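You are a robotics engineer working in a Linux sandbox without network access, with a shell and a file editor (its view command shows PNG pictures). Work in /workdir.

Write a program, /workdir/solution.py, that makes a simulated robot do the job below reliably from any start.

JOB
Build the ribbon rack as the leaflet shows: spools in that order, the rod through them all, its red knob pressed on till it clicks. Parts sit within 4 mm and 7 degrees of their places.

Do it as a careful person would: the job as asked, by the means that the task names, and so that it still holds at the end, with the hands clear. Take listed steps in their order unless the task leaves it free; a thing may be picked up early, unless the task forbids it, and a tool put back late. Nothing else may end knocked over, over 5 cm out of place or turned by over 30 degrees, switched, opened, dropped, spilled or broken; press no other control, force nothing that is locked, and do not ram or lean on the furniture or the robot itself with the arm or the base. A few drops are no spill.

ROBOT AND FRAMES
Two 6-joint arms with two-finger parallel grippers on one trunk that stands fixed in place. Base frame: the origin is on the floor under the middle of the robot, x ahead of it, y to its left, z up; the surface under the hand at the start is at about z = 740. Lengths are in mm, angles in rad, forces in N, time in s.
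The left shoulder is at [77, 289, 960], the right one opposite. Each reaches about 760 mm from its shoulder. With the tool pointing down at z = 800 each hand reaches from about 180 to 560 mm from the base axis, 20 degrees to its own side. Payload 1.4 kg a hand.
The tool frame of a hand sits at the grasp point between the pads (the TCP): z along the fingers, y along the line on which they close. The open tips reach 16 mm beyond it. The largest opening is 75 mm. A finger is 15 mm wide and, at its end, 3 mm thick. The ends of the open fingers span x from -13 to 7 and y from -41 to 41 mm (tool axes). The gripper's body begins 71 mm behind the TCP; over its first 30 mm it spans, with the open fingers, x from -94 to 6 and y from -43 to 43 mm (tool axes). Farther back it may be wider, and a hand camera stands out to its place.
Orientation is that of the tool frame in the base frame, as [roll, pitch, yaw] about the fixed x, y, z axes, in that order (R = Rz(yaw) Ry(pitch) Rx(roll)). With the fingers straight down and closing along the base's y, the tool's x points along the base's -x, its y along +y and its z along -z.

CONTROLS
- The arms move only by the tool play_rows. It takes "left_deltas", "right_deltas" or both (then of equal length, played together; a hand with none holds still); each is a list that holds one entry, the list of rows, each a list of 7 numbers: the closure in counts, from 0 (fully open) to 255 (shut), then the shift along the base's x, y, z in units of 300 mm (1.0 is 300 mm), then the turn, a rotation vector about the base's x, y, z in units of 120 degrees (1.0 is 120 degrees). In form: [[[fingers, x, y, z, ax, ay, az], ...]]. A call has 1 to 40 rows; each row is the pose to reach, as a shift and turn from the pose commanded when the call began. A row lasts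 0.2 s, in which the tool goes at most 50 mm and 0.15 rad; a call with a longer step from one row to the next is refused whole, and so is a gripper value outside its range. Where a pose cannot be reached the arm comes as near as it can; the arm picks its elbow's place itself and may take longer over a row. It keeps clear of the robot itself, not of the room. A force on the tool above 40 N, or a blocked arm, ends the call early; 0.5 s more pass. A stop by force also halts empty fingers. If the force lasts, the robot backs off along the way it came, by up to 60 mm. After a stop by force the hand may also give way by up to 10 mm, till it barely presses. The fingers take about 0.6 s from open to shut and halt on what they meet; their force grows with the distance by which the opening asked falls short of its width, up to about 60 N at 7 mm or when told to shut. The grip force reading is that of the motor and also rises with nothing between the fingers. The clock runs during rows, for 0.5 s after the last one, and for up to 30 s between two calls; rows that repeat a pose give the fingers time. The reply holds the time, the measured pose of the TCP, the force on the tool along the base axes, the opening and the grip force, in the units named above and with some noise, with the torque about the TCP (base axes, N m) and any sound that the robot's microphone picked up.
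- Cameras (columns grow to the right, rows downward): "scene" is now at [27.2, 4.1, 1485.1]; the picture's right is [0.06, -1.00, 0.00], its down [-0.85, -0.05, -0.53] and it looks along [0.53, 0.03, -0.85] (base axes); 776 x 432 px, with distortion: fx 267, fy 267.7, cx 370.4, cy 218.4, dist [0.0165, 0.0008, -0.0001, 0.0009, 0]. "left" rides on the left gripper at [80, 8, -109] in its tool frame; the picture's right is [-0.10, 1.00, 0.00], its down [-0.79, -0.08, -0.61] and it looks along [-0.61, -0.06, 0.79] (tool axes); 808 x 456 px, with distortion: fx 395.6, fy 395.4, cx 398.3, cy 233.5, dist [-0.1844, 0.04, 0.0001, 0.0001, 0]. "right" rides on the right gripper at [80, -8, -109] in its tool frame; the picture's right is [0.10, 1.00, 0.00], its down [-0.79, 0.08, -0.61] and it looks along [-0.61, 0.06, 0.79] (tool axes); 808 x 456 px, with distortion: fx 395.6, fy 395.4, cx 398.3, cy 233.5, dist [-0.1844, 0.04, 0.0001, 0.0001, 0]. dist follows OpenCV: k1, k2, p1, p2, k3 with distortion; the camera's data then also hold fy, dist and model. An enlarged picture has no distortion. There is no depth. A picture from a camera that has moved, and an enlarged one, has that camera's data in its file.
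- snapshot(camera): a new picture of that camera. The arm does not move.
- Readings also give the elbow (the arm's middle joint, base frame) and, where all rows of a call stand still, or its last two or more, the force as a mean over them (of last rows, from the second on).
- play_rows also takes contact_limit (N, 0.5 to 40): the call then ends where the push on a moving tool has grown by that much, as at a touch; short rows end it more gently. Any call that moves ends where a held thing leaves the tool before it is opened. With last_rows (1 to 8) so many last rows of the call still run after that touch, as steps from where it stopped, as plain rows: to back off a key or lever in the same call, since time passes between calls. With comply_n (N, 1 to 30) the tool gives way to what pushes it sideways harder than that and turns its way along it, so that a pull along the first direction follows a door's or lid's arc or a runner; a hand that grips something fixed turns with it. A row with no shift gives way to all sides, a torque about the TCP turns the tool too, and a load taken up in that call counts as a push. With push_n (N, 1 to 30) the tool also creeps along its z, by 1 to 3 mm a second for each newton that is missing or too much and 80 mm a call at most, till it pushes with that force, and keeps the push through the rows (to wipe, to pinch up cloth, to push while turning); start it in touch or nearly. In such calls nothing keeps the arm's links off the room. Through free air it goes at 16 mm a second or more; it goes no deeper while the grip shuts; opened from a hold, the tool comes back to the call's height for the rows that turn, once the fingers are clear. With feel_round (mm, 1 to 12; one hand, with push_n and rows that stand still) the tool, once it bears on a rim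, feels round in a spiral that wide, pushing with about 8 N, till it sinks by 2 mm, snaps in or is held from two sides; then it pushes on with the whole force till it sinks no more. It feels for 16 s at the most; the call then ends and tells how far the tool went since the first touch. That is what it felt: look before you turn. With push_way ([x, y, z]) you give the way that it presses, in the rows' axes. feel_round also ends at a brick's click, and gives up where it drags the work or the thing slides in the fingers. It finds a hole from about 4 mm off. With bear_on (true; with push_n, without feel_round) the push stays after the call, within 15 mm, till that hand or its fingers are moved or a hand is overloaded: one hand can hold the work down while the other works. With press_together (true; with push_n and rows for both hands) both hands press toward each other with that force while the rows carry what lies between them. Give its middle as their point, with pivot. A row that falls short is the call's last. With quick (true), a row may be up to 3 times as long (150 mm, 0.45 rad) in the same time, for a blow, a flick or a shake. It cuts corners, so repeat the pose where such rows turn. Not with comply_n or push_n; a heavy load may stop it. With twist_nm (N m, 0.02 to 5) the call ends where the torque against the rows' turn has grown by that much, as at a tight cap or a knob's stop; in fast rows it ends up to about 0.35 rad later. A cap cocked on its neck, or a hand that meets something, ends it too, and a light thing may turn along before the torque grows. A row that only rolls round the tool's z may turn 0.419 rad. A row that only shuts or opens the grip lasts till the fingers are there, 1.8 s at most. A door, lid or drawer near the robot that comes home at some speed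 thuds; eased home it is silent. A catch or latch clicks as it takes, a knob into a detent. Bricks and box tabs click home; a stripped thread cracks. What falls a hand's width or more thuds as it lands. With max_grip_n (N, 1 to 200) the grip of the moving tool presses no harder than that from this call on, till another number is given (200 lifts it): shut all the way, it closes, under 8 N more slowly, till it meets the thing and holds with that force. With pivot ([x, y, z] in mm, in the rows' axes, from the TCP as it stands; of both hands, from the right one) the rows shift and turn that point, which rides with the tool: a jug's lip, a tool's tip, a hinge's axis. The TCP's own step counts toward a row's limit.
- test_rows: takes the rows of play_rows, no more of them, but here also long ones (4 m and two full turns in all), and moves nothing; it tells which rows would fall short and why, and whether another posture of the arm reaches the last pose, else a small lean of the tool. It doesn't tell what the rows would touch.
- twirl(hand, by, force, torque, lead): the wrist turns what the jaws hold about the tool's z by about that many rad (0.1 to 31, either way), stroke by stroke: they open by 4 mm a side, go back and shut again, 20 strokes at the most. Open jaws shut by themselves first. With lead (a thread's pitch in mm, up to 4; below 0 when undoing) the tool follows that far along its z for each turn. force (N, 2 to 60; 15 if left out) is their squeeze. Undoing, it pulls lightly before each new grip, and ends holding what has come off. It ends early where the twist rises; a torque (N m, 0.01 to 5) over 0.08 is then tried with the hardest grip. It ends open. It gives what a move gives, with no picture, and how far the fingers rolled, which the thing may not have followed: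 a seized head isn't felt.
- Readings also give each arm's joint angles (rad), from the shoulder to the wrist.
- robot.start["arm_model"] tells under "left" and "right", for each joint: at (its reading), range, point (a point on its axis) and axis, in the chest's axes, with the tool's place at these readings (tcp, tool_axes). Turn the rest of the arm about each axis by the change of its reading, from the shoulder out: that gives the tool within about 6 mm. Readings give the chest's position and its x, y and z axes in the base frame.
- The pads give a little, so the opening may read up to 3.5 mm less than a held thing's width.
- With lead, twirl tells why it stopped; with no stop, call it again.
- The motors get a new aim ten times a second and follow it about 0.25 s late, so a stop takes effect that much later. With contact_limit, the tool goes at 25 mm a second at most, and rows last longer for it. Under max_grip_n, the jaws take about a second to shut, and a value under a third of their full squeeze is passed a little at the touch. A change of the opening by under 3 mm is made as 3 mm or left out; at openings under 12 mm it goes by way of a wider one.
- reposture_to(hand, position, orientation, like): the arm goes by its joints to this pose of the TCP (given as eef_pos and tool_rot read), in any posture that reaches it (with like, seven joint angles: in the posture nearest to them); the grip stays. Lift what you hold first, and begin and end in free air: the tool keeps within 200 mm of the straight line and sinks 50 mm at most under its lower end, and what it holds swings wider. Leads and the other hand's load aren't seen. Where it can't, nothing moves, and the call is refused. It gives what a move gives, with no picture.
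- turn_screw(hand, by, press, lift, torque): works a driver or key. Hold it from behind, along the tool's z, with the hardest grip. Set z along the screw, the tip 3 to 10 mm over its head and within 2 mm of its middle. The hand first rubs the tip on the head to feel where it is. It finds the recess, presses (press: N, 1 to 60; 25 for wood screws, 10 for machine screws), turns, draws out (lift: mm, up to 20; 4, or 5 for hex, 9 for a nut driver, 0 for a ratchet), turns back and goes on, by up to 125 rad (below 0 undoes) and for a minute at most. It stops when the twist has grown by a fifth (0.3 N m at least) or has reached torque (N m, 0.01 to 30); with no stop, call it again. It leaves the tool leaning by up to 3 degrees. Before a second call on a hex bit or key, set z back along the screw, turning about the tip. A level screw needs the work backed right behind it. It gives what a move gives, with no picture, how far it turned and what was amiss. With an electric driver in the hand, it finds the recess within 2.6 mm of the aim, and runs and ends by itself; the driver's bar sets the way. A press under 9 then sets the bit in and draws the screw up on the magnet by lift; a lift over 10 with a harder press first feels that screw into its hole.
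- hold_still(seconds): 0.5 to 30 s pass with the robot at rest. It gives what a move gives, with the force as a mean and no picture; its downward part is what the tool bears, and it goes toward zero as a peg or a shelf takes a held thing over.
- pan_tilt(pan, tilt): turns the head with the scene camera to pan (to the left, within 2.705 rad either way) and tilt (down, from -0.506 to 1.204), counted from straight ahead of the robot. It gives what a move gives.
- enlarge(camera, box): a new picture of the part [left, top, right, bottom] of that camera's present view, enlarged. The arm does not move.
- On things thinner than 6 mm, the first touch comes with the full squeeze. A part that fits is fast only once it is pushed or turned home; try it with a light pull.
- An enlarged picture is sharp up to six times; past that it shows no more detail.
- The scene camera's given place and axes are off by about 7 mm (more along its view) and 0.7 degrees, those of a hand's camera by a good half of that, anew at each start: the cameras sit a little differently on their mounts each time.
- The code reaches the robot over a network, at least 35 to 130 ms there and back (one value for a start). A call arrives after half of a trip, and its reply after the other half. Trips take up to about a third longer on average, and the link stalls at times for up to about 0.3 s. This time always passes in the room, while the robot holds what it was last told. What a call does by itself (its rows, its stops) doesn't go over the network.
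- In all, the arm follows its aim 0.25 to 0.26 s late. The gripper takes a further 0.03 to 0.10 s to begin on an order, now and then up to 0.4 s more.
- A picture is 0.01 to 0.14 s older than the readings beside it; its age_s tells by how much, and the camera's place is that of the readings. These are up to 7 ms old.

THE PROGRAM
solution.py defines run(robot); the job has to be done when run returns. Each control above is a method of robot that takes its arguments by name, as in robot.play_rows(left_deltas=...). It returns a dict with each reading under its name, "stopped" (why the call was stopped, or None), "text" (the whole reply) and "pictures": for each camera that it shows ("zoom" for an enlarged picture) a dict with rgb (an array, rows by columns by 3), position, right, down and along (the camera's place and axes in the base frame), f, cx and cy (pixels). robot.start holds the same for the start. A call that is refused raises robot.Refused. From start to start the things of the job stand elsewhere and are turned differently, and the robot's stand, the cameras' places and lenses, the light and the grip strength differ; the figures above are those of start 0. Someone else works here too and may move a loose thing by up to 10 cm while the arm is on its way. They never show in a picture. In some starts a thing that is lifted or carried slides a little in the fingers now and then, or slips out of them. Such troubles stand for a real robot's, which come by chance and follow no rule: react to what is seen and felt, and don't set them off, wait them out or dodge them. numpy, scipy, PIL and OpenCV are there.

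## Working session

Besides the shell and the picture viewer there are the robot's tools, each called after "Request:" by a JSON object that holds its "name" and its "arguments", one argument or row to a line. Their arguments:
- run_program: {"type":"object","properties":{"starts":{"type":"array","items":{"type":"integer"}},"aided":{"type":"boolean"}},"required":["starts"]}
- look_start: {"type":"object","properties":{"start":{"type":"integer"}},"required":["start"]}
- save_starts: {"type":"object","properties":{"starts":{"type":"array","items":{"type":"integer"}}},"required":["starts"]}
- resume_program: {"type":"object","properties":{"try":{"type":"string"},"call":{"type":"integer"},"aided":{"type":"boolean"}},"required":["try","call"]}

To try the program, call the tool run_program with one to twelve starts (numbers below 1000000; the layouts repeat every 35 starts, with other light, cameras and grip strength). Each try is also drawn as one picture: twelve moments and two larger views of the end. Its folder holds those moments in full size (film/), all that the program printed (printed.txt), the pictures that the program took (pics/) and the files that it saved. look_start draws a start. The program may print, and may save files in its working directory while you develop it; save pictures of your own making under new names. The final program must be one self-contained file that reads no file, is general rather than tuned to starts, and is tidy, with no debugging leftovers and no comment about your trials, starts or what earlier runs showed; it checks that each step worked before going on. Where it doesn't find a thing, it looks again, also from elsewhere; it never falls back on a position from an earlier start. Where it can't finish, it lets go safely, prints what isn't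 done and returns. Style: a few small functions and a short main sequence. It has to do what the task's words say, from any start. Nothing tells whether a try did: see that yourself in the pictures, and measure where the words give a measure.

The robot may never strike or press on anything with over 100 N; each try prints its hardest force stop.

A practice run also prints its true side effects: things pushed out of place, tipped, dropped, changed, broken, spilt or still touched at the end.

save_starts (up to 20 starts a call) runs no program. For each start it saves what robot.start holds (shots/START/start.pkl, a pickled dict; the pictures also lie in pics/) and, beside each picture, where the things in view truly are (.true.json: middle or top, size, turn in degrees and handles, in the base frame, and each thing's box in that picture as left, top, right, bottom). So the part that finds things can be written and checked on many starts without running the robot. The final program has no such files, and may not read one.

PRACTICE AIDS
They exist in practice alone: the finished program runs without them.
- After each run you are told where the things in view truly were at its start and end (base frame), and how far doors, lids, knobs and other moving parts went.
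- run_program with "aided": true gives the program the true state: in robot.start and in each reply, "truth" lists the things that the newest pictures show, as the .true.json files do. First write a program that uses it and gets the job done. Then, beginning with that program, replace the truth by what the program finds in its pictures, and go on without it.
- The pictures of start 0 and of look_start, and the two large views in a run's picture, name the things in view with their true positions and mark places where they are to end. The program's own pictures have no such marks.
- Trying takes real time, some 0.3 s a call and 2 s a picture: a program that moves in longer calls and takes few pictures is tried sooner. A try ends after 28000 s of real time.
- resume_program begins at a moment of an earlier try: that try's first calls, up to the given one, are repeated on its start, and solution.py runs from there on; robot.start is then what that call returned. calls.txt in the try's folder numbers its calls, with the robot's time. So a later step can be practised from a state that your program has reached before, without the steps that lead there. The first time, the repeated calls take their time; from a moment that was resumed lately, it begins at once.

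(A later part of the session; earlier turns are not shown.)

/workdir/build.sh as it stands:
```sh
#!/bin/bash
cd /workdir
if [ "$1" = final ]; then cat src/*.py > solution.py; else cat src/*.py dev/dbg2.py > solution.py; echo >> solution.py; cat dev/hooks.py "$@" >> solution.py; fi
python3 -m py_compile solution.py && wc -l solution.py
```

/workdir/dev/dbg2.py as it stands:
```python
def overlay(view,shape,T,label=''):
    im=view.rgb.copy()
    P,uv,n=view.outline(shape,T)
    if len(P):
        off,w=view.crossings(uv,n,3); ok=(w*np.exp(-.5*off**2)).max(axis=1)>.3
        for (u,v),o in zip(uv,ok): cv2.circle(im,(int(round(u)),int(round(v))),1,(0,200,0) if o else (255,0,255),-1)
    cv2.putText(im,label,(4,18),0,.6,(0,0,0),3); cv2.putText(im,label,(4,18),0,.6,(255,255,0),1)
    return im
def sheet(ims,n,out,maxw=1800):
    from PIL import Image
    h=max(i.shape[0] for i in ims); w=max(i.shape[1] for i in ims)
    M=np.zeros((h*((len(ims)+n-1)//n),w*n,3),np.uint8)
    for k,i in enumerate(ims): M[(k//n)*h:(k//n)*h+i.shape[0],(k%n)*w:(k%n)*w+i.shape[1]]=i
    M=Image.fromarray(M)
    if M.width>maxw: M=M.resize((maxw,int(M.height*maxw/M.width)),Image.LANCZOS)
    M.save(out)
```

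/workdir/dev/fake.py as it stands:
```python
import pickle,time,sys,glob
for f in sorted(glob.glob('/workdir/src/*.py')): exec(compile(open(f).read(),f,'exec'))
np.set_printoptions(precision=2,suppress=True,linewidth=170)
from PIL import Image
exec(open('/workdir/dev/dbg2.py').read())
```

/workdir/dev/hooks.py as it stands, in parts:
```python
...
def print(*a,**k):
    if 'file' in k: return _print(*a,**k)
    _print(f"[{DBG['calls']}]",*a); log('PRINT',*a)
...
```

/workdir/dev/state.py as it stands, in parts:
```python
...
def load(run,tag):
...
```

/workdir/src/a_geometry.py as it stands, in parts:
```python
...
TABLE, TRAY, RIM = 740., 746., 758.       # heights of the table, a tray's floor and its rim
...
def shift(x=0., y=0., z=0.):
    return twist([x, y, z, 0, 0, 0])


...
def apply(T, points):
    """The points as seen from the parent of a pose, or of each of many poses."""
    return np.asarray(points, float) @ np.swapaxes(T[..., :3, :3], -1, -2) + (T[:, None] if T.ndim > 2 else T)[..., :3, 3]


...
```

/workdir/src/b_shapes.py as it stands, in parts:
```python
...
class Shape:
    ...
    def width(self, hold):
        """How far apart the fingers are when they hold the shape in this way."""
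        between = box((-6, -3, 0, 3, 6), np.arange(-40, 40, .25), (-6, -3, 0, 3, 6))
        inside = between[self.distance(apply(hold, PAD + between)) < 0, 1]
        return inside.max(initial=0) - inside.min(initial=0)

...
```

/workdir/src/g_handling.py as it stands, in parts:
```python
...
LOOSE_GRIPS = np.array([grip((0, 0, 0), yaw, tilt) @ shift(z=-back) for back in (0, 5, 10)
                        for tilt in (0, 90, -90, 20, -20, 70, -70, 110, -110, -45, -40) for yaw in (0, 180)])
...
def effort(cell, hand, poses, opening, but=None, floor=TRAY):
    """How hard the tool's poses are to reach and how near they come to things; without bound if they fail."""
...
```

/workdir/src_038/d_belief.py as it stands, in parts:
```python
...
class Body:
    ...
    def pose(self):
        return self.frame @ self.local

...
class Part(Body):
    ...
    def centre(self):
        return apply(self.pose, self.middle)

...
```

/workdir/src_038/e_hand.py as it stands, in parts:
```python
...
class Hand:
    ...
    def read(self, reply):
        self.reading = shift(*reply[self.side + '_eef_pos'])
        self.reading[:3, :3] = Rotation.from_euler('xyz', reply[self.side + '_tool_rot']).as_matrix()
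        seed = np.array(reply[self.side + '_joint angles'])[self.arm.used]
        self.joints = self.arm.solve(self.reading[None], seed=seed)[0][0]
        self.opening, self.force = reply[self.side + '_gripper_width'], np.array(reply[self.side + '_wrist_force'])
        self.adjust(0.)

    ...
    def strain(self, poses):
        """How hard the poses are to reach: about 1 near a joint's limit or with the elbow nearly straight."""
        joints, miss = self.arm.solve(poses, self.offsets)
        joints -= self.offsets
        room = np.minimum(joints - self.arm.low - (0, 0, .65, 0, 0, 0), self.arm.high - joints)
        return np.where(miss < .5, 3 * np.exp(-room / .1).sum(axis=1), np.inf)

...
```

```bash
cd /workdir && cat src/d_belief.py src/e_hand.py src/f_cell.py
```

```text
# ---------------------------------------------------------------- what is believed about the room

def covariance(spread):
    return np.diag(np.r_[spread[:3], np.radians(spread[3:])] ** 2)


class Belief:
    """One Kalman filter for the parts' poses, the head camera's pose and the arms' joint offsets."""

    def __init__(self):
        self.members, self.P = [], np.zeros((0, 0))

    def join(self, member):
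        member.slot = slice(len(self.P), len(self.P) + 6)
        self.members.append(member)
        self.P = np.pad(self.P, (0, 6))

    def doubt(self, member, extra, afresh=False):
        if afresh:
            self.P[member.slot] = self.P[:, member.slot] = 0
        self.P[member.slot, member.slot] += extra

    def relative(self, thing, camera):
        """How the errors of all members move the thing against the camera."""
        A = np.zeros((6, len(self.P)))
        for member, sign in ((thing, 1), (camera, -1)):
            while member is not None:
                A[:, member.slot] += sign * adjoint(shift(*-thing.pose[:3, 3])) @ member.leverage()
                member = member.parent
        return A

    def correct(self, thing, camera, seen, before, after):
        """Takes in that the camera saw the thing at a pose, which narrowed its covariance."""
        seen = inv(camera.pose) @ seen
        gain = self.P @ self.relative(thing, camera).T @ inv(before)
        self.P -= gain @ (before - after) @ gain.T
        change = gain @ gap(camera.pose @ seen, thing.pose)
        for member in self.members:
            member.adjust(change[member.slot])


class Body:
    """Something with an uncertain pose: in the room, in a hand or in the rack."""

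    def __init__(self, belief):
        self.belief, self.parent, self.local = belief, None, shift(400, 0, TABLE)
        belief.join(self)

    @property
    def frame(self):
        return np.eye(4) if self.parent is None else self.parent.pose

    @property
    def pose(self):
        return self.frame @ self.local

    def leverage(self):
        return adjoint(self.frame @ shift(*self.local[:3, 3]))

    def adjust(self, motion):
        self.local = nudge(self.local, motion)

    def doubt(self, spread, about=None, afresh=False):
        lever = adjoint(shift(*(0 * X if about is None else about - self.local[:3, 3])))
        self.belief.doubt(self, lever @ covariance(spread) @ lever.T, afresh)

    def put(self, parent, local, spread, about=None):
        self.parent, self.local = parent, local
        self.doubt(spread, about, afresh=True)


class Part(Body):
    """rests: the ways it can lie on a surface; turns: the turns that leave its shape the same."""

    def __init__(self, belief, name, colour, shape, area, rests, turns, tint=0.):
        super().__init__(belief)
        self.name, self.colour, self.shape, self.area = name, colour, shape, area
        self.rests, self.turns, self.tint, self.lost = rests, turns, tint, True
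        self.middle = (shape.corners.min(axis=0) + shape.corners.max(axis=0)) / 2
        self.radius = norm(shape.corners - self.middle, axis=1).max()

    @property
    def centre(self):
        return apply(self.pose, self.middle)

    def lying(self, spot, surface):
        """All the poses in which it could rest with its middle over the spot."""
        poses = []
        for rest, span in self.rests:
            T = shift(0, 0, surface - apply(rest, self.shape.corners)[:, 2].min()) @ shift(*-apply(rest, self.middle)[:2]) @ rest
            poses += list(shift(*spot[:2]) @ turn(Z, np.arange(0, span, 400 / self.radius)) @ T)
        return poses


class Lens:
    """The optics of one camera."""

    def __init__(self, robot, name):
        self.robot, self.name, self.data = robot, name, robot.start['pictures'][name]

    def picture(self, eye, points, margin):
        """An enlarged picture of the points, with a margin (mm) round them."""
        P = apply(inv(eye), points)
        depth = np.maximum(P[:, 2:], 30)
        xy, f, size = P[:, :2] / depth, self.data['f'], np.array(self.data['rgb'].shape[1::-1])
        r2, (k1, k2) = (xy ** 2).sum(axis=1, keepdims=True), self.data.get('dist', (0, 0))[:2]
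        uv = np.clip([self.data['cx'], self.data['cy']] + f * xy * (1 + k1 * r2 + k2 * r2 ** 2), 0, size)
        share = ((np.ptp(uv, axis=0) + 2 * margin * f / depth.mean()) / size).max()
        half = size * np.clip(share, max(1 / 6, .16 * f / depth.mean()), 1) / 2
        middle = np.clip((uv.min(axis=0) + uv.max(axis=0)) / 2, half, size - half)
        corners = [int(n) for n in np.r_[middle - half, middle + half]]
        return self.robot.enlarge(camera=self.name, box=corners)['pictures']['zoom']


class Head(Body):
    def __init__(self, robot, belief):
        super().__init__(belief)
        self.robot, self.lens = robot, Lens(robot, 'scene')

    @property
    def eye(self):
        return self.pose

    def aim(self, pan, tilt):
        self.robot.pan_tilt(pan=pan, tilt=tilt)
        self.put(None, camera_pose(self.robot.snapshot(camera='scene')['pictures']['scene']), (5, 5, 7, .6, .6, .6))


# ---------------------------------------------------------------- the arms

class Arm:
    """The kinematics of one arm, for many postures at once."""
    WEIGHTS = np.array([1, 1, 1, 200, 200, 200])

    def __init__(self, start, side):
        model = start['arm_model'][side]
        self.used = np.flatnonzero(norm(model['axis'], axis=1) > .5)
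        self.zero, self.axes = np.array(model['at'])[self.used], unit(np.array(model['axis'])[self.used])
        self.low, self.high = np.array(model['range'])[self.used].T
        self.points = np.array(model['point'])[self.used] + start['chest position']
        self.tool = shift(*np.add(model['tcp'], start['chest position']))
        self.tool[:3, :3] = Rotation.from_matrix(np.transpose(model['tool_axes'])).as_matrix()

    def place(self, joints):
        """The tool's poses, and how the joints move them."""
        T, axes, points = np.tile(np.eye(4), (len(joints), 1, 1)), [], []
        for axis, point, change in zip(self.axes, self.points, (joints - self.zero).T):
            axes.append(T[:, :3, :3] @ axis)
            points.append(apply(T, [point])[:, 0])
            T = T @ (shift(*point) @ turn(axis, np.degrees(change)) @ shift(*-point))
        T = T @ self.tool
        return T, np.concatenate([np.cross(axes, T[:, :3, 3] - points), axes], axis=2).transpose(1, 2, 0)

    def solve(self, poses, offsets=0., seed=None):
        """The joints that bring the tool nearest to the poses, and how far it stays off."""
        joints = np.tile(np.array([0, .5, 1.3, .8, 1.57, 0]) if seed is None else seed, (len(poses), 1))
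        low, high = self.low + offsets, self.high + offsets
        for _ in range(40):
            T, J = self.place(joints)
            error, J = self.WEIGHTS * gap(poses, T), self.WEIGHTS[:, None] * J
            pull = np.einsum('nij,ni->nj', J, error)
            free = np.where(pull > 0, joints < high, joints > low)
            J, damping = J * free[:, None], np.multiply.outer(20 + 200 * norm(error, axis=1), np.eye(6))
            step = np.linalg.solve(J.swapaxes(1, 2) @ J + damping, (pull * free)[..., None])[..., 0]
            if abs(step).max() < 2e-5:
                break
            joints = np.clip(joints + step, low, high)
        return joints, norm(error, axis=1)


class Hand:
    """An arm with its gripper and camera. Its poses are true ones, as far as the belief knows.

    source: where its load can be put down again; way_out: where it has to go before it may rise.
    """
    parent = None

    def __init__(self, robot, belief, side):
        self.robot, self.belief, self.side = robot, belief, side
        self.arm, self.lens = Arm(robot.start, side), Lens(robot, side)
        self.offsets, self.closure = np.zeros(6), 0.
        self.load = self.source = self.way_out = None
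        belief.join(self)
        belief.doubt(self, np.diag(np.radians([.8, 1.5, 2, 3, 3, 3]) ** 2))
        self.read(robot.start)
        self.aim = self.reading
        self.mount = inv(self.reading) @ camera_pose(robot.start['pictures'][side])

    def read(self, reply):
        self.reading = shift(*reply[self.side + '_eef_pos'])
        self.reading[:3, :3] = Rotation.from_euler('xyz', reply[self.side + '_tool_rot']).as_matrix()
        seed = np.array(reply[self.side + '_joint angles'])[self.arm.used]
        self.joints = self.arm.solve(self.reading[None], seed=seed)[0][0]
        self.opening, self.force = reply[self.side + '_gripper_width'], np.array(reply[self.side + '_wrist_force'])
        self.adjust(0.)

    def adjust(self, change):
        self.offsets = self.offsets + change
        (self.pose,), (self.J,) = self.arm.place((self.joints + self.offsets)[None])

    def doubt(self, share):
        """Allows for a change in the joints' offsets; a share of 1 is what a long move brings."""
        self.belief.doubt(self, share * np.diag(np.radians([.15, .2, .3, .3, .3, .3]) ** 2))

    def leverage(self):
        return adjoint(shift(*self.pose[:3, 3])) @ self.J

    @property
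    def eye(self):
        return self.pose @ self.mount

    def calibrate(self):
        """Finds how the camera sits on its mount from where it sees the open fingers."""
        fingers = gripper_shape(self.opening)
        fingers.solids = []
        view = View(self.lens.picture(self.mount, fingers.points, 10), self.mount, faint=.08)
        lever = adjoint(shift(*self.mount[:3, 3]))
        score, T = view.match(fingers, [np.eye(4)], lever @ covariance((5, 5, 5, .5, .5, .5)) @ lever.T, 14)[0][:2]
        if score < .65:
            return False
        self.mount = inv(T) @ self.mount
        return True

    def strain(self, poses):
        """How hard the poses are to reach: about 1 near a joint's limit or with the elbow nearly straight."""
        joints, miss = self.arm.solve(poses, self.offsets)
        joints -= self.offsets
        room = np.minimum(joints - self.arm.low - (0, 0, .65, 0, 0, 0), self.arm.high - joints)
        return np.where(miss < .5, 3 * np.exp(-room / .1).sum(axis=1), np.inf)

    def readings(self, goals, speed):
        """What the motors have to read, row by row, on straight lines through the goals."""
        joints = self.arm.solve(np.array(path([self.pose, *goals], speed)), self.offsets)[0]
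        return list(self.arm.place(joints - self.offsets)[0])

    def rows(self, readings):
        units = np.repeat([300, np.radians(120)], 3)
        return [[[self.closure, *map(float, gap(reading, self.aim) / units)] for reading in readings]]

    def arrive(self, reply, reading, free):
        """Takes in a call's reply. The arm's lag in free air is made up for in the next call."""
        before = self.joints
        self.read(reply)
        self.doubt(min(norm(self.joints - before) + .12, 1))
        halted = reply['stopped'] or 'out of reach' in reply['text']
        self.aim = self.reading if halted else nudge(reading, .6 * free * gap(self.reading, reading))

    def play(self, readings, **options):
        rows = self.rows(path([self.aim, *readings], 45, .14))
        reply = self.robot.play_rows(**{self.side + '_deltas': rows}, **options)
        self.arrive(reply, readings[-1], not options)
        return reply

    def move(self, *goals, speed=30):
        readings = self.readings(goals, speed)
        readings.append(readings[-1])
        for part in np.array_split(readings, len(readings) // 28 + 1):
            reply = self.play(part)
            if self.load and self.opening < 4:
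                raise Trouble(f'the {self.load.name} left the {self.side} hand')
            if reply['stopped'] or norm(gap(self.reading, part[-1])[:3]) > 15:
                raise Trouble(f'the {self.side} arm did not get through')

    def travel(self, goal, height=CLEAR):
        """Goes up, across at a clear height, and down."""
        ends = np.array([shift(z=max(0, height - T[2, 3])) @ T for T in (self.pose, goal)])
        if norm(gap(*ends)[3:]) > 1:
            half = self.arm.place(self.arm.solve(ends, self.offsets)[0].mean(axis=0, keepdims=True))[0][0]
            half[:3, 3] = ends[:, :3, 3].mean(axis=0)
            ends = [ends[0], half, ends[1]]
        self.move(*ends, goal)

    def press(self, goal, force):
        """Goes slowly toward a pose, till it meets a force."""
        readings = self.readings([goal], 3)
        return self.play(readings + readings[-1:], contact_limit=force)

    def leaning(self, way, step, bearing):
        """The next aim of a firm push: a step on, giving way to the sides and keeping the tool's bearing."""
        sideways = np.clip(.2 * (self.force - way * (self.force @ way)), -1.5, 1.5)
        return nudge(self.aim, np.r_[step * way + sideways, .8 * gap(bearing, self.reading)[3:]])

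    def ease(self):
        """Stops pressing on whatever the tool touches."""
        self.play([self.reading] * 2, contact_limit=40)

    def jaws(self, opening):
        self.closure = float(np.clip(255 * (1 - opening / 75), 0, 255))
        self.robot.play_rows(**{self.side + '_deltas': self.rows([self.aim])})
        self.read(self.robot.hold_still(seconds=.5))


# ---------------------------------------------------------------- the workplace

ROUND = turn(X, np.arange(0, 360, 15))
EVEN = turn(Z, [0, 180])
COLOURS = ('red', 'yellow', 'teal', 'purple')
REST = (250, 490, 980)                    # where the left hand waits; the right one waits opposite


class Cell:
    """The robot and the parts."""

    def __init__(self, robot):
        self.robot, self.belief = robot, Belief()
        self.head = Head(robot, self.belief)
        self.hands = self.left, self.right = [Hand(robot, self.belief, side) for side in ('left', 'right')]
        level, up, down = np.eye(4), turn(Y, -90), turn(Y, 90)
        self.base = Part(self.belief, 'base', 'wood', base_shape(), (4000, 25000), [(level, 180)], EVEN)
        self.ends = [Part(self.belief, 'end', 'white', end_shape(), (350, 6000), [(level, 180), (up, 360)], EVEN)
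                     for _ in range(2)]
        self.spools = [Part(self.belief, colour + ' spool', colour, spool_shape(), (450, 3000), [(level, 180), (up, 1)],
                            np.concatenate(EVEN[:, None] @ ROUND), .2) for colour in COLOURS]
        self.rod = Part(self.belief, 'rod', 'wood', rod_shape(), (350, 4000), [(level, 360)], ROUND)
        self.knob = Part(self.belief, 'knob', 'red', knob_shape(), (200, 800), [(up, 1), (down, 1), (level, 360)], ROUND, .65)
        self.parts = [self.base, *self.spools, *self.ends, self.rod, self.knob]
        self.holders, self.top, self.colours = [], None, None

    def known(self, but=None):
        return [part for part in self.parts if not part.lost and (but is None or but not in (part, part.parent))]

    def outfit(self, part):
        """The part's shape, hidden where other parts sit on it."""
        shape = copy.copy(part.shape)
        shape.solids = shape.solids + [planes @ inv(other.local) for other in self.parts if other.parent is part
                                       for planes in other.shape.solids]
        return shape

    def view(self, camera, points, margin, subject=None):
        blockers = [(gripper_shape(hand.opening), hand.pose, .7 if hand is camera else 3) for hand in self.hands]
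        blockers += [(part.shape, part.pose, -.1) for part in self.known(subject)]
        return View(camera.lens.picture(camera.eye, points, margin), camera.eye, blockers)

    def plausible(self, view, part, T):
        """Whether the part at this pose would show its colour, and would not be where another one is."""
        apart = all(norm(apply(T, part.middle) - other.centre) > 15 for other in self.known(part))
        return apart and (not part.tint or view.tinted(part.shape, T, part.colour) > part.tint)

    def sight(self, camera, part, reach, poses):
        """The best fit of the part near any of the poses: its score, its start, and what the belief takes in."""
        view = self.view(camera, apply(part.pose, part.shape.corners), reach, part)
        ray = part.centre - camera.eye[:3, 3]
        blur = .06 + .15 * norm(ray) / view.f
        bias = covariance(np.repeat([blur, np.degrees(blur / part.radius)], 3))
        bias[:3, :3] += np.outer(ray, ray) * (.4 * blur / part.radius) ** 2
        A = self.belief.relative(part, camera)
        doubt = A @ self.belief.P @ A.T + bias
        for score, T, narrowed, start in view.match(self.outfit(part), poses, doubt, reach):
            surprise = gap(T, start) @ np.linalg.solve(doubt, gap(T, start))
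            if surprise < 90 and (reach < 20 or self.plausible(view, part, T)):
                return score, start, (T, doubt, narrowed)
        return 0., None, None

    def look(self, camera, part, reach=12):
        """Looks for a part within reach of where it is believed to be."""
        score, _, seen = self.sight(camera, part, reach, [part.pose])
        if score > GOOD:
            self.belief.correct(part, camera, *seen)
        return score > GOOD

    def overview(self):
        """Takes a view of the whole workplace from the head, and sorts its colours."""
        self.top = self.view(self.head, [(250, -430, TABLE), (250, 560, TABLE), (720, 0, TABLE)], 0)
        table = np.median(self.top.colours(box(range(380, 700, 10), range(-450, 550, 10), (TABLE,))), axis=0)
        self.colours = masks(self.top.rgb, table)

    def bare(self, points):
        """Whether the overview shows nothing but the table, or wood, under each point."""
        bare = cv2.morphologyEx(self.colours['table'] | self.colours['wood'], cv2.MORPH_CLOSE, np.ones((3, 3)))
        return self.top.colours(points * (1, 1, 0) + TABLE * Z, bare) > 0

    def spots(self, part):
        """Where the overview has patches of the part's colour and size."""
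        view, colours = self.top, self.colours
        taken, spots = [other.centre for other in self.known(part) if other.colour == part.colour], []
        for area, pixel in blobs(colours[part.colour]) + (blobs(colours['wood'] | colours['table']) if part is self.rod else []):
            spot = view.cast(pixel, TRAY + 15)
            area *= (apply(inv(view.T), spot)[2] / view.f) ** 2
            if part.area[0] < area < part.area[1] and 170 < spot[0] < 720 and abs(spot[1]) < 650:
                if all(norm((other - spot)[:2]) > 22 for other in taken + spots):
                    spots.append(spot)
        return spots

    def seek(self, part):
        """Finds a loose part wherever it lies; if it does not, the part stays lost."""
        last = part.pose
        spots = sorted(self.spots(part), key=lambda spot: norm(spot - part.centre)) + [part.centre]
        surface, height, tilt = (TABLE, .3, .1) if part is self.base else (TRAY - 1, 5, 3)
        spread, best = (30, 30, height, tilt, tilt, 10), (GOOD, last, None)
        for poses in [*(part.lying(spot, surface) for spot in spots), [last]]:
            if best[0] < SURE:
                part.put(None, poses[0], spread)
                best = max(best, self.sight(self.head, part, 40, poses), key=lambda sight: sight[0])
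        _, start, seen = best
        part.put(None, start, spread)
        if seen:
            self.belief.correct(part, self.head, *seen)
            part.local = min(part.local @ part.turns, key=lambda pose: norm(gap(pose, last)[3:]))
            part.lost = False

    def survey(self):
        """Finds the base and all loose parts anew; for what is missing, once more with the hands elsewhere."""
        self.holders = []
        for part in self.parts:
            part.lost = part.parent is None
        for rest in (REST, (130, 560, 900)):
            self.park(*self.hands, rest=rest)
            self.overview()
            for part in self.parts:
                if part.lost:
                    self.seek(part)
            if not any(part.lost for part in self.parts):
                return
        raise Trouble('not to be seen: ' + ', '.join(part.name for part in self.parts if part.lost))

    def read_leaflet(self):
        """Puts the spools in the order in which the leaflet draws their colours side by side."""
        colours = masks(self.view(self.head, box((640, 950), (-300, 450), (TABLE, TABLE + 60)), 0).rgb)
        rows = [[]]
        for spool in self.spools:
            rows = [row + [blob] for row in rows for blob in blobs(colours[spool.colour])[:5]]

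        def looseness(row):
            return np.ptp([pixel for _, pixel in row], axis=0).sum() / min(area for area, _ in row) ** .5
        row = min(rows, key=looseness, default=None)
        if row is None or looseness(row) > 5:
            raise Trouble('the leaflet is not to be read')
        self.spools = [self.spools[k] for k in np.argsort([pixel[0] for _, pixel in row])]

    def park(self, *hands, rest=REST):
        for hand in hands:
            side = 1 if hand is self.left else -1
            goal = grip(np.multiply(rest, (1, side, 1)), side * 20, 0)
            if norm(gap(goal, hand.pose)[:3]) > 40:
                hand.travel(goal)
```

```bash
cd /workdir && cat dev/hooks.py dev/state.py dev/drop.py dev/resume.sh; cat /tmp/x.py; cat runs/042_start35/printed.txt | tail -30; ls runs/042_start35 runs/042_start35/states
```

```text
# ======== development hooks
import pickle, traceback, os
np.set_printoptions(precision=1,suppress=True,linewidth=170)
DBG=dict(n=0,calls=0,t=0.,cell=None,truth=None,save=True,views={})
def _d(m): return np.r_[m[:3],np.degrees(m[3:])]
_LOG=open('log.txt','w',buffering=1)
def log(*a): print(f"[{DBG['calls']} {DBG['t']:.0f}s]",*a,file=_LOG)
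_print=print
def print(*a,**k):
    if 'file' in k: return _print(*a,**k)
    _print(f"[{DBG['calls']}]",*a); log('PRINT',*a)
_tinted=View.tinted
def tinted(s,shape,T,c):
    r=_tinted(s,shape,T,c); log('     tint',c,round(r,2)); return r
View.tinted=tinted
class Spy:
    def __init__(s,r): s._r=r; s.start=r.start; s.Refused=r.Refused
    def __getattr__(s,k):
        f=getattr(s._r,k)
        def g(**kw):
            r=f(**kw); DBG['calls']+=1; DBG['t']=r.get('time',DBG['t']) or DBG['t']
            if r.get('truth'): DBG['truth']=r['truth']
            if r.get('stopped'): log('   STOP',k,r['stopped'])
            for key in r:
                if 'sound' in key or 'heard' in key:
                    if r[key]: log('   SOUND',key,r[key])
            if k=='play_rows' and len([x for x in kw if 'deltas' not in x]): log('   call',{x:kw[x] for x in kw if 'deltas' not in x},'F',[r[h+'_wrist_force'] for h in('left','right') if h+'_deltas' in kw]); DBG['last']=r
            return r
        return g
_match=View.match
def match(s,shape,poses,doubt,reach):
    f=_match(s,shape,poses,doubt,reach); DBG['fit']=(s,shape,f,poses); DBG['chi']=gap(f[0][1],f[0][3])@np.linalg.solve(doubt,gap(f[0][1],f[0][3])) if f else 0; return f
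View.match=match
_sight=Cell.sight
def sight(s,camera,part,reach,poses):
    r=_sight(s,camera,part,reach,poses)
    v,shape,f,ps=DBG['fit']; DBG['n']+=1; cam=getattr(camera,'side','head')
    txt=f"{DBG['n']} {cam} {part.name} {'ok' if r[0]>GOOD else 'FAIL'} {' '.join('%.2f'%x[0] for x in f[:2])}"
    log(' look',txt,_d(gap(f[0][1],f[0][3])) if f else '','chi',round(DBG['chi']))
    if DBG['save']:
        os.makedirs('looks',exist_ok=True)
        cv2.imwrite('looks/%03d.jpg'%DBG['n'],overlay(v,shape,f[0][1] if f else ps[0],txt)[...,::-1])
    return r
Cell.sight=sight
def traced(name,show=None):
    f=globals()[name]
    def g(*a,**k):
        if not show: log('>>',name,*[getattr(x,'name',getattr(x,'side',x if isinstance(x,(int,float)) else '')) for x in a[1:]])
        r=f(*a,**k)
        if show: log('  =',name,show(r,*a))
        return r
    globals()[name]=g
for n in ('get_ready','study_base','set_base','fit_end','fit_spool','fetch','fit_rod','fit_knob','recover','take_rod','inspect','bring_knob','slip_on','squeeze','take_hold','relay','tidy','put_back','give_up'):
    if n in globals(): traced(n)
traced('offset',lambda r,*a:(a[1].name,_d(r)))
traced('label_votes',lambda r,*a:round(float(r),3))
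traced('work_place',lambda r,*a:(r[:3,3],round(heading(r[:2,0]))))
traced('choose',lambda r,c,h,p,*a:(h.side,p.name,round(float(r.effort),2),'z',np.round((p.pose@r.turn@r.grip)[:3,2]*10,0),'yaw',round(heading(-(p.pose@r.turn@r.grip)[:2,0])),'to',r.place[:3,3],np.round(r.place[:3,0]*10)))
_jaws=Hand.jaws
def jaws(s,o,*a,**k):
    _jaws(s,o,*a,**k)
    if o==0: log('   grip',s.side,s.opening)
Hand.jaws=jaws
_arrive=Hand.arrive
def arrive(s,reply,reading,free):
    _arrive(s,reply,reading,free)
    e=_d(gap(reading,s.reading))
    if free and (norm(e[:3])>6 or norm(e[3:])>2): log('   SHORT',s.side,e,' | '.join(l for l in reply['text'].split('\n') if ': [' not in l[:30] and len(l)>34))
Hand.arrive=arrive
_look=Cell.look
def look(s,camera,part,*a,**k):
    b=part.local.copy(); r=_look(s,camera,part,*a,**k)
    if isinstance(part.parent,Hand):
        e=_d(gap(part.local,b))
        if norm(e[:3])>2 or norm(e[3:])>3: log('   SLID',part.name,e)
    return r
Cell.look=look
_overview=Cell.overview
def overview(s):
    _overview(s); cv2.imwrite('overview%d.png'%DBG['calls'],s.top.rgb[...,::-1])
Cell.overview=overview
KEEP=('local','offsets','closure','mount','aim','reading','joints','opening','force','source','way_out','lost')
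RESUME=None
def dump(c,tag):
    m=c.belief.members; ix=lambda x:None if x is None else m.index(x)
    st=c.robot.start
    slim={k:v for k,v in st.items() if k not in('pictures','truth','text')}
    slim['pictures']={k:{a:(b.shape if a=='rgb' else b) for a,b in p.items()} for k,p in st['pictures'].items()}
    S=dict(P=c.belief.P,start=slim,spools=[ix(x) for x in c.spools],holders=[([ix(p) for p in c.parts if p.shape is s][0],T) for s,T in c.holders],
      members=[({k:v for k,v in vars(x).items() if k in KEEP},ix(x.parent),ix(getattr(x,'load',None))) for x in m],calls=DBG['calls'],tag=tag,extra={k:v for k,v in vars(c).items() if isinstance(v,(np.ndarray,float,int,bool))})
    os.makedirs('states',exist_ok=True); pickle.dump(S,open('states/%03d_%s.pkl'%(DBG['calls'],tag),'wb'))
_ci=Cell.__init__
def ci(s,r):
    DBG['cell']=s
    if not RESUME: return _ci(s,r)
    S=RESUME; truth=r.start.get('truth'); r.start=dict(S['start'],truth=truth)
    r.start['pictures']={k:dict(p,rgb=np.zeros(p['rgb'],np.uint8)) for k,p in S['start']['pictures'].items()}
    _ci(s,r); m=s.belief.members; s.belief.P=S['P']; DBG['calls']=S['calls']; vars(s).update(S['extra'])
    for x,(v,p,l) in zip(m,S['members']):
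        vars(x).update(v); x.parent=None if p is None else m[p]
        if isinstance(x,Hand): x.load=None if l is None else m[l]; x.adjust(0.)
    s.spools=[m[i] for i in S['spools']]; s.holders=[(m[i].shape,T) for i,T in S['holders']]
Cell.__init__=ci
_attempt=attempt
def attempt(cell,step,*a):
    tag=[k for k,v in {**globals(),'survey':Cell.survey}.items() if v is step][0]+''.join(map(str,a))
    if RESUME and not DBG.get('resumed'):
        if tag!=RESUME['tag']: return True
        DBG['resumed']=True
    dump(cell,tag)
    return _attempt(cell,step,*a)
_run=run
def run(robot):
    try: _run(Spy(robot))
    except Exception as e: log(traceback.format_exc()); print('CRASH',DBG['calls'],repr(e),[f.name for f in traceback.extract_tb(e.__traceback__) if f.name!='g'])
    c=DBG['cell']
    if robot.start.get('truth'):
        T={}
        for t in robot.snapshot(camera='scene')['truth']: T.setdefault(t['name'],[]).append(t)
        try:
            b=T['ribbon rack base'][0]; B=inv(shift(*b['centre'][:2],742)@turn(Z,b['yaw']))
            want=[(k+' ribbon spool',0,((i-1.5)*PITCH,0,45.5)) for i,k in enumerate(COLOURS)]+[('wooden ribbon rod',0,(-1,0,46)),('red end knob',0,(74.5,0,46))]
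            e=[norm(apply(B,T[n][i]['centre'])-w) for n,i,w in want]+[norm(abs(apply(B,t['centre']))-(59,0,39)) for t in T['white rack end']]
            print('VERDICT','good' if max(e)<4 else 'BAD',np.array(e))
        except Exception as x: print('VERDICT BAD',repr(x))
    for h in c.hands: log('offsets',h.side,np.degrees(h.offsets))
    for p in c.known()[:0]: log(p.name,p.centre,round(heading(p.pose[:2,0])))
exec(open('/workdir/dev/fake.py').read())
def load(run,tag):
    S=pickle.load(open(sorted(glob.glob(f'/workdir/runs/{run}/states/*_{tag}.pkl'))[0],'rb'))
    class R: pass
    r=R(); r.start=dict(S['start']); r.start['pictures']={k:dict(p,rgb=np.zeros(p['rgb'],np.uint8)) for k,p in S['start']['pictures'].items()}
    s=Cell(r); m=s.belief.members; s.belief.P=S['P']; vars(s).update(S['extra'])
    for x,(v,p,l) in zip(m,S['members']):
        vars(x).update(v); x.parent=None if p is None else m[p]
        if isinstance(x,Hand): x.load=None if l is None else m[l]; x.adjust(0.)
    s.spools=[m[i] for i in S['spools']]; s.holders=[(m[i].shape,T) for i,T in S['holders']]
    return s
# fault injection: DROPS = [(part name, height above the pick in mm or 'mid' / 'rack')]
_hmove=Hand.move
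def _drop(s):
    log('INJECT drop',s.load.name,s.load.centre)
    c=s.closure; w=s.opening
    s.closure=255*(1-min(75,w+8)/75); s.robot.play_rows(**{s.side+'_deltas':s.rows([s.aim]*3)})
    s.robot.hold_still(seconds=.5); s.opening=0.
    n=s.load.name; release(s,40)
    raise Trouble(f'the {n} left the {s.side} hand')
def hmove(s,*goals,speed=30):
    if DROPS and s.load and DROPS[0][0] in s.load.name and s.opening>4:
        when=DROPS[0][1]
        if not isinstance(when,str):
            DROPS.pop(0); _hmove(s,shift(z=when)@s.pose,speed=12); _drop(s)
        if len(goals)>1:
            if when=='mid': DROPS.pop(0); _hmove(s,goals[0],nudge(goals[0],.5*gap(goals[-2],goals[0]))); _drop(s)
            if when=='tip':
                _,_,spot,yaw,tip=DROPS.pop(0); T=shift(*spot)@turn(Z,yaw)@turn(Y,tip)
                G=carrying(s,T); _hmove(s,goals[0],shift(z=CLEAR-G[2,3])@G,G); _drop(s)
            if when=='rack': DROPS.pop(0); _hmove(s,*goals); _drop(s)
    return _hmove(s,*goals,speed=speed)
Hand.move=hmove
#!/bin/bash
# usage: dev/resume.sh RUN TAG [extra files]
cd /workdir; f=$(ls runs/$1/states/*_$2.pkl | head -1); shift 2
python3 -c "
import base64,zlib,sys
print('import base64,zlib; RESUME=pickle.loads(zlib.decompress(base64.b64decode(%r)))'%base64.b64encode(zlib.compress(open('$f','rb').read())).decode())" > /tmp/resume_state.py
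./build.sh /tmp/resume_state.py "$@"; echo $f
DROPS=[('end','tip',(300,-60,800),-90,30),('red spool','tip',(290,80,800),-90,-40),('knob','tip',(300,-100,810),-90,20)]
[84] Trouble: the end left the right hand.
[97] Trouble: the end is out of reach.
[109] Trouble: the end is out of reach.
[121] Trouble: the end is out of reach.
[133] Trouble: the end is out of reach.
[133] Not done: first end, second end, spool 1, spool 2, spool 3, spool 4, rod, knob, last look.
[135] VERDICT BAD [207.6 352.5 363.3 314.  264.  264.7  90.9 240. ]
runs/042_start35:
calls.txt
film
film.png
log.txt
looks
overview100.png
overview112.png
overview124.png
overview88.png
pics
printed.txt
solution.py
states

runs/042_start35/states:
066_fit_end1.pkl
133_give_up.pkl
```

```bash
cd /workdir && cat dev/fake.py; tail -40 runs/042_start35/log.txt | cut -c1-220
```

```text
import pickle,time,sys,glob
for f in sorted(glob.glob('/workdir/src/*.py')): exec(compile(open(f).read(),f,'exec'))
np.set_printoptions(precision=2,suppress=True,linewidth=170)
from PIL import Image
exec(open('/workdir/dev/dbg2.py').read())
[121 135s]      tint red 0.99
[121 135s]  look 31 head knob ok 0.78 0.65 [ 4.3 -4.6 -2.1  0.7  0.2  0. ] chi 0
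[121 135s] >> fit_end 1
[121 135s]   = choose ('right', 'end', inf, 'z', array([ 3.,  9., -0.]), 'yaw', -18, 'to', array([380.8, -86.2, 788. ]), array([ -0., -10.,   0.]))
[121 135s] >> tidy end
[121 135s] >> relay end   
[121 135s]   = choose ('left', 'end', inf, 'z', array([ 1., 10., -0.]), 'yaw', -93, 'to', array([281.6,  33.5, 782. ]), array([10.,  0.,  0.]))
[121 135s]   = choose ('right', 'end', inf, 'z', array([ 1., 10., -0.]), 'yaw', -93, 'to', array([281.6,  33.5, 782. ]), array([10.,  0.,  0.]))
[121 135s] PRINT Trouble: the end is out of reach.
[121 135s] >> recover
[122 147s]    call {'contact_limit': 40} F [[0.3, 0.6, 0.3]]
[123 148s]    call {'contact_limit': 40} F [[1.3, -0.7, 0.4]]
[125 148s]  look 32 head base ok 0.79 0.79 [ 5.  -2.   0.2 -0.   0.  -0.9] chi 0
[126 148s]      tint red 0.54
[126 148s]  look 33 head red spool ok 0.75 0.75 [ -6.4 -11.1  -1.9   0.6  -0.1 -11.1] chi 2
[127 148s]      tint yellow 0.41
[127 148s]  look 34 head yellow spool ok 0.81 0.81 [ -3.7 -15.2  -4.8   0.6  -0.1   2.4] chi 1
[128 148s]      tint teal 0.58
[128 148s]  look 35 head teal spool ok 0.78 0.78 [ -5.2 -14.2  -4.5   0.5  -0.1   2.1] chi 1
[129 148s]      tint purple 0.56
[129 148s]  look 36 head purple spool ok 0.78 0.78 [ -4.  -11.1  -2.9   0.6  -0.1   2.3] chi 1
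[130 148s]  look 37 head end ok 0.83 0.83 [ 6.1 -1.9 -5.6 -0.9  0.  -2.3] chi 1
[131 148s]  look 38 head end ok 0.75 0.75 [-7.9  8.7 -1.7 -1.2 -2.5 -2.8] chi 1
[132 148s]  look 39 head rod ok 0.78 0.59 [-0.5 -6.1  0.6  0.1 -0.  -0.8] chi 0
[133 148s]      tint red 0.99
[133 148s]  look 40 head knob ok 0.79 0.64 [ 4.3 -4.7 -2.2  0.8  0.3  0. ] chi 0
[133 148s] >> fit_end 1
[133 148s]   = choose ('right', 'end', inf, 'z', array([ 3.,  9., -0.]), 'yaw', -18, 'to', array([380.8, -85.9, 788.1]), array([ -0., -10.,   0.]))
[133 148s] >> tidy end
[133 148s] >> relay end   
[133 148s]   = choose ('left', 'end', inf, 'z', array([ 1., 10., -0.]), 'yaw', -93, 'to', array([281.6,  33.7, 782. ]), array([10.,  0.,  0.]))
[133 148s]   = choose ('right', 'end', inf, 'z', array([ 1., 10., -0.]), 'yaw', -93, 'to', array([281.6,  33.7, 782. ]), array([10.,  0.,  0.]))
[133 148s] PRINT Trouble: the end is out of reach.
[133 148s] PRINT Not done: first end, second end, spool 1, spool 2, spool 3, spool 4, rod, knob, last look.
[133 148s] >> give_up
[134 161s]    call {'contact_limit': 40} F [[1.7, 0.5, 0.0]]
[135 162s]    call {'contact_limit': 40} F [[0.2, 0.1, 0.6]]
[135 162s] PRINT VERDICT BAD [207.6 352.5 363.3 314.  264.  264.7  90.9 240. ]
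[135 162s] offsets left [ 0.7 -0.8  1.1  0.2  1.   0.1]
[135 162s] offsets right [0.3 0.2 0.1 1.1 1.8 3.5]
```

View /workdir/runs/042_start35/overview124.png

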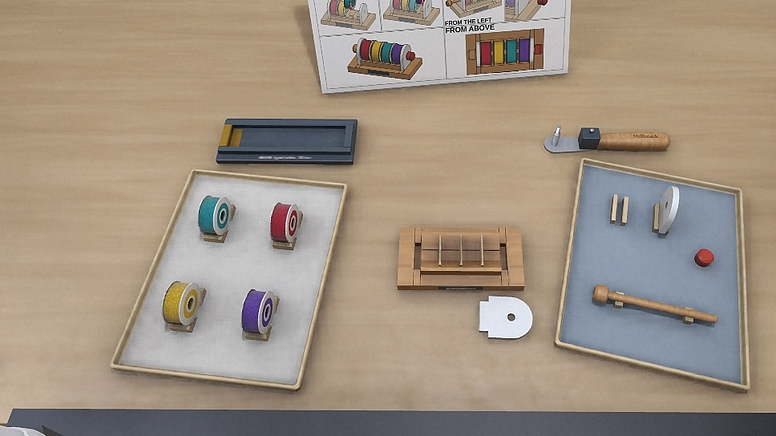

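```bash
cd /workdir && cat > /tmp/t1.py <<'E'
exec(open('/workdir/dev/state.py').read())
c=load('042_start35','give_up')
e=min(c.ends,key=lambda e:e.centre[0]); print(e.pose, e.centre, c.base.pose)
G=shift(*e.middle)@LOOSE_GRIPS
print([round(e.shape.width(g),1) for g in G[:22]])
fl=min(TRAY,apply(e.pose,e.shape.corners)[:,2].min()); print(fl)
for h in c.hands:
    picks=e.pose@e.turns[:,None]@G
    cost=effort(c,h,picks,75,e,fl)
    print(h.side,np.argwhere(cost<np.inf).tolist(),cost[cost<np.inf])
    some=(picks[...,2,2]<-.5)&(abs(picks[...,2,1])<.4)
    print(np.argwhere(some).tolist())
    print(h.strain(picks[some]))
E
python3 /tmp/t1.py
```

```text
[[ -0.     1.    -0.06 297.31]
 [ -0.02  -0.06  -1.   -92.66]
 [ -1.     0.     0.02 743.62]
 [  0.     0.     0.     1.  ]] [297.73 -85.67 743.51] [[ -0.01   1.     0.   381.18]
 [ -1.    -0.01   0.   -26.94]
 [  0.    -0.     1.   742.05]
 [  0.     0.     0.     1.  ]]
[np.float64(55.5), np.float64(55.5), np.float64(55.5), np.float64(55.5), np.float64(55.5), np.float64(55.5), np.float64(56.0), np.float64(56.0), np.float64(55.5), np.float64(55.5), np.float64(55.5), np.float64(55.5), np.float64(55.5), np.float64(55.5), np.float64(56.0), np.float64(56.0), np.float64(55.5), np.float64(55.5), np.float64(55.5), np.float64(55.5), np.float64(55.5), np.float64(55.5)]
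738.9634362591993
left [] []
[[0, 2], [0, 5], [0, 10], [0, 13], [0, 14], [0, 17], [0, 19], [0, 21], [0, 24], [0, 27], [0, 32], [0, 35], [0, 36], [0, 39], [0, 41], [0, 43], [0, 46], [0, 49], [0, 54], [0, 57], [0, 58], [0, 61], [0, 63], [0, 65], [1, 3], [1, 4], [1, 11], [1, 12], [1, 15], [1, 16], [1, 18], [1, 20], [1, 25], [1, 26], [1, 33], [1, 34], [1, 37], [1, 38], [1, 40], [1, 42], [1, 47], [1, 48], [1, 55], [1, 56], [1, 59], [1, 60], [1, 62], [1, 64]]
[0.05  inf  inf  inf 0.    inf  inf  inf 0.05  inf  inf  inf 0.    inf  inf  inf 0.06  inf  inf  inf 0.    inf  inf  inf 0.05  inf  inf  inf 0.    inf  inf  inf 0.05
  inf  inf  inf 0.    inf  inf  inf 0.06  inf  inf  inf 0.    inf  inf  inf]
right [] []
[[0, 2], [0, 5], [0, 10], [0, 13], [0, 14], [0, 17], [0, 19], [0, 21], [0, 24], [0, 27], [0, 32], [0, 35], [0, 36], [0, 39], [0, 41], [0, 43], [0, 46], [0, 49], [0, 54], [0, 57], [0, 58], [0, 61], [0, 63], [0, 65], [1, 3], [1, 4], [1, 11], [1, 12], [1, 15], [1, 16], [1, 18], [1, 20], [1, 25], [1, 26], [1, 33], [1, 34], [1, 37], [1, 38], [1, 40], [1, 42], [1, 47], [1, 48], [1, 55], [1, 56], [1, 59], [1, 60], [1, 62], [1, 64]]
[ inf 0.   3.01 0.    inf 0.01 0.02 0.03  inf 0.   2.93 0.    inf 0.01 0.02 0.03  inf 0.   2.77 0.    inf 0.01 0.02 0.03  inf 0.   3.01 0.    inf 0.01 0.02 0.03  inf
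 0.   2.93 0.    inf 0.01 0.02 0.03  inf 0.   2.77 0.    inf 0.01 0.02 0.03]
```

```bash
cd /workdir && rm -rf src_043 && cp -r src src_043 && ./build.sh
```

```text
1563 solution.py
```

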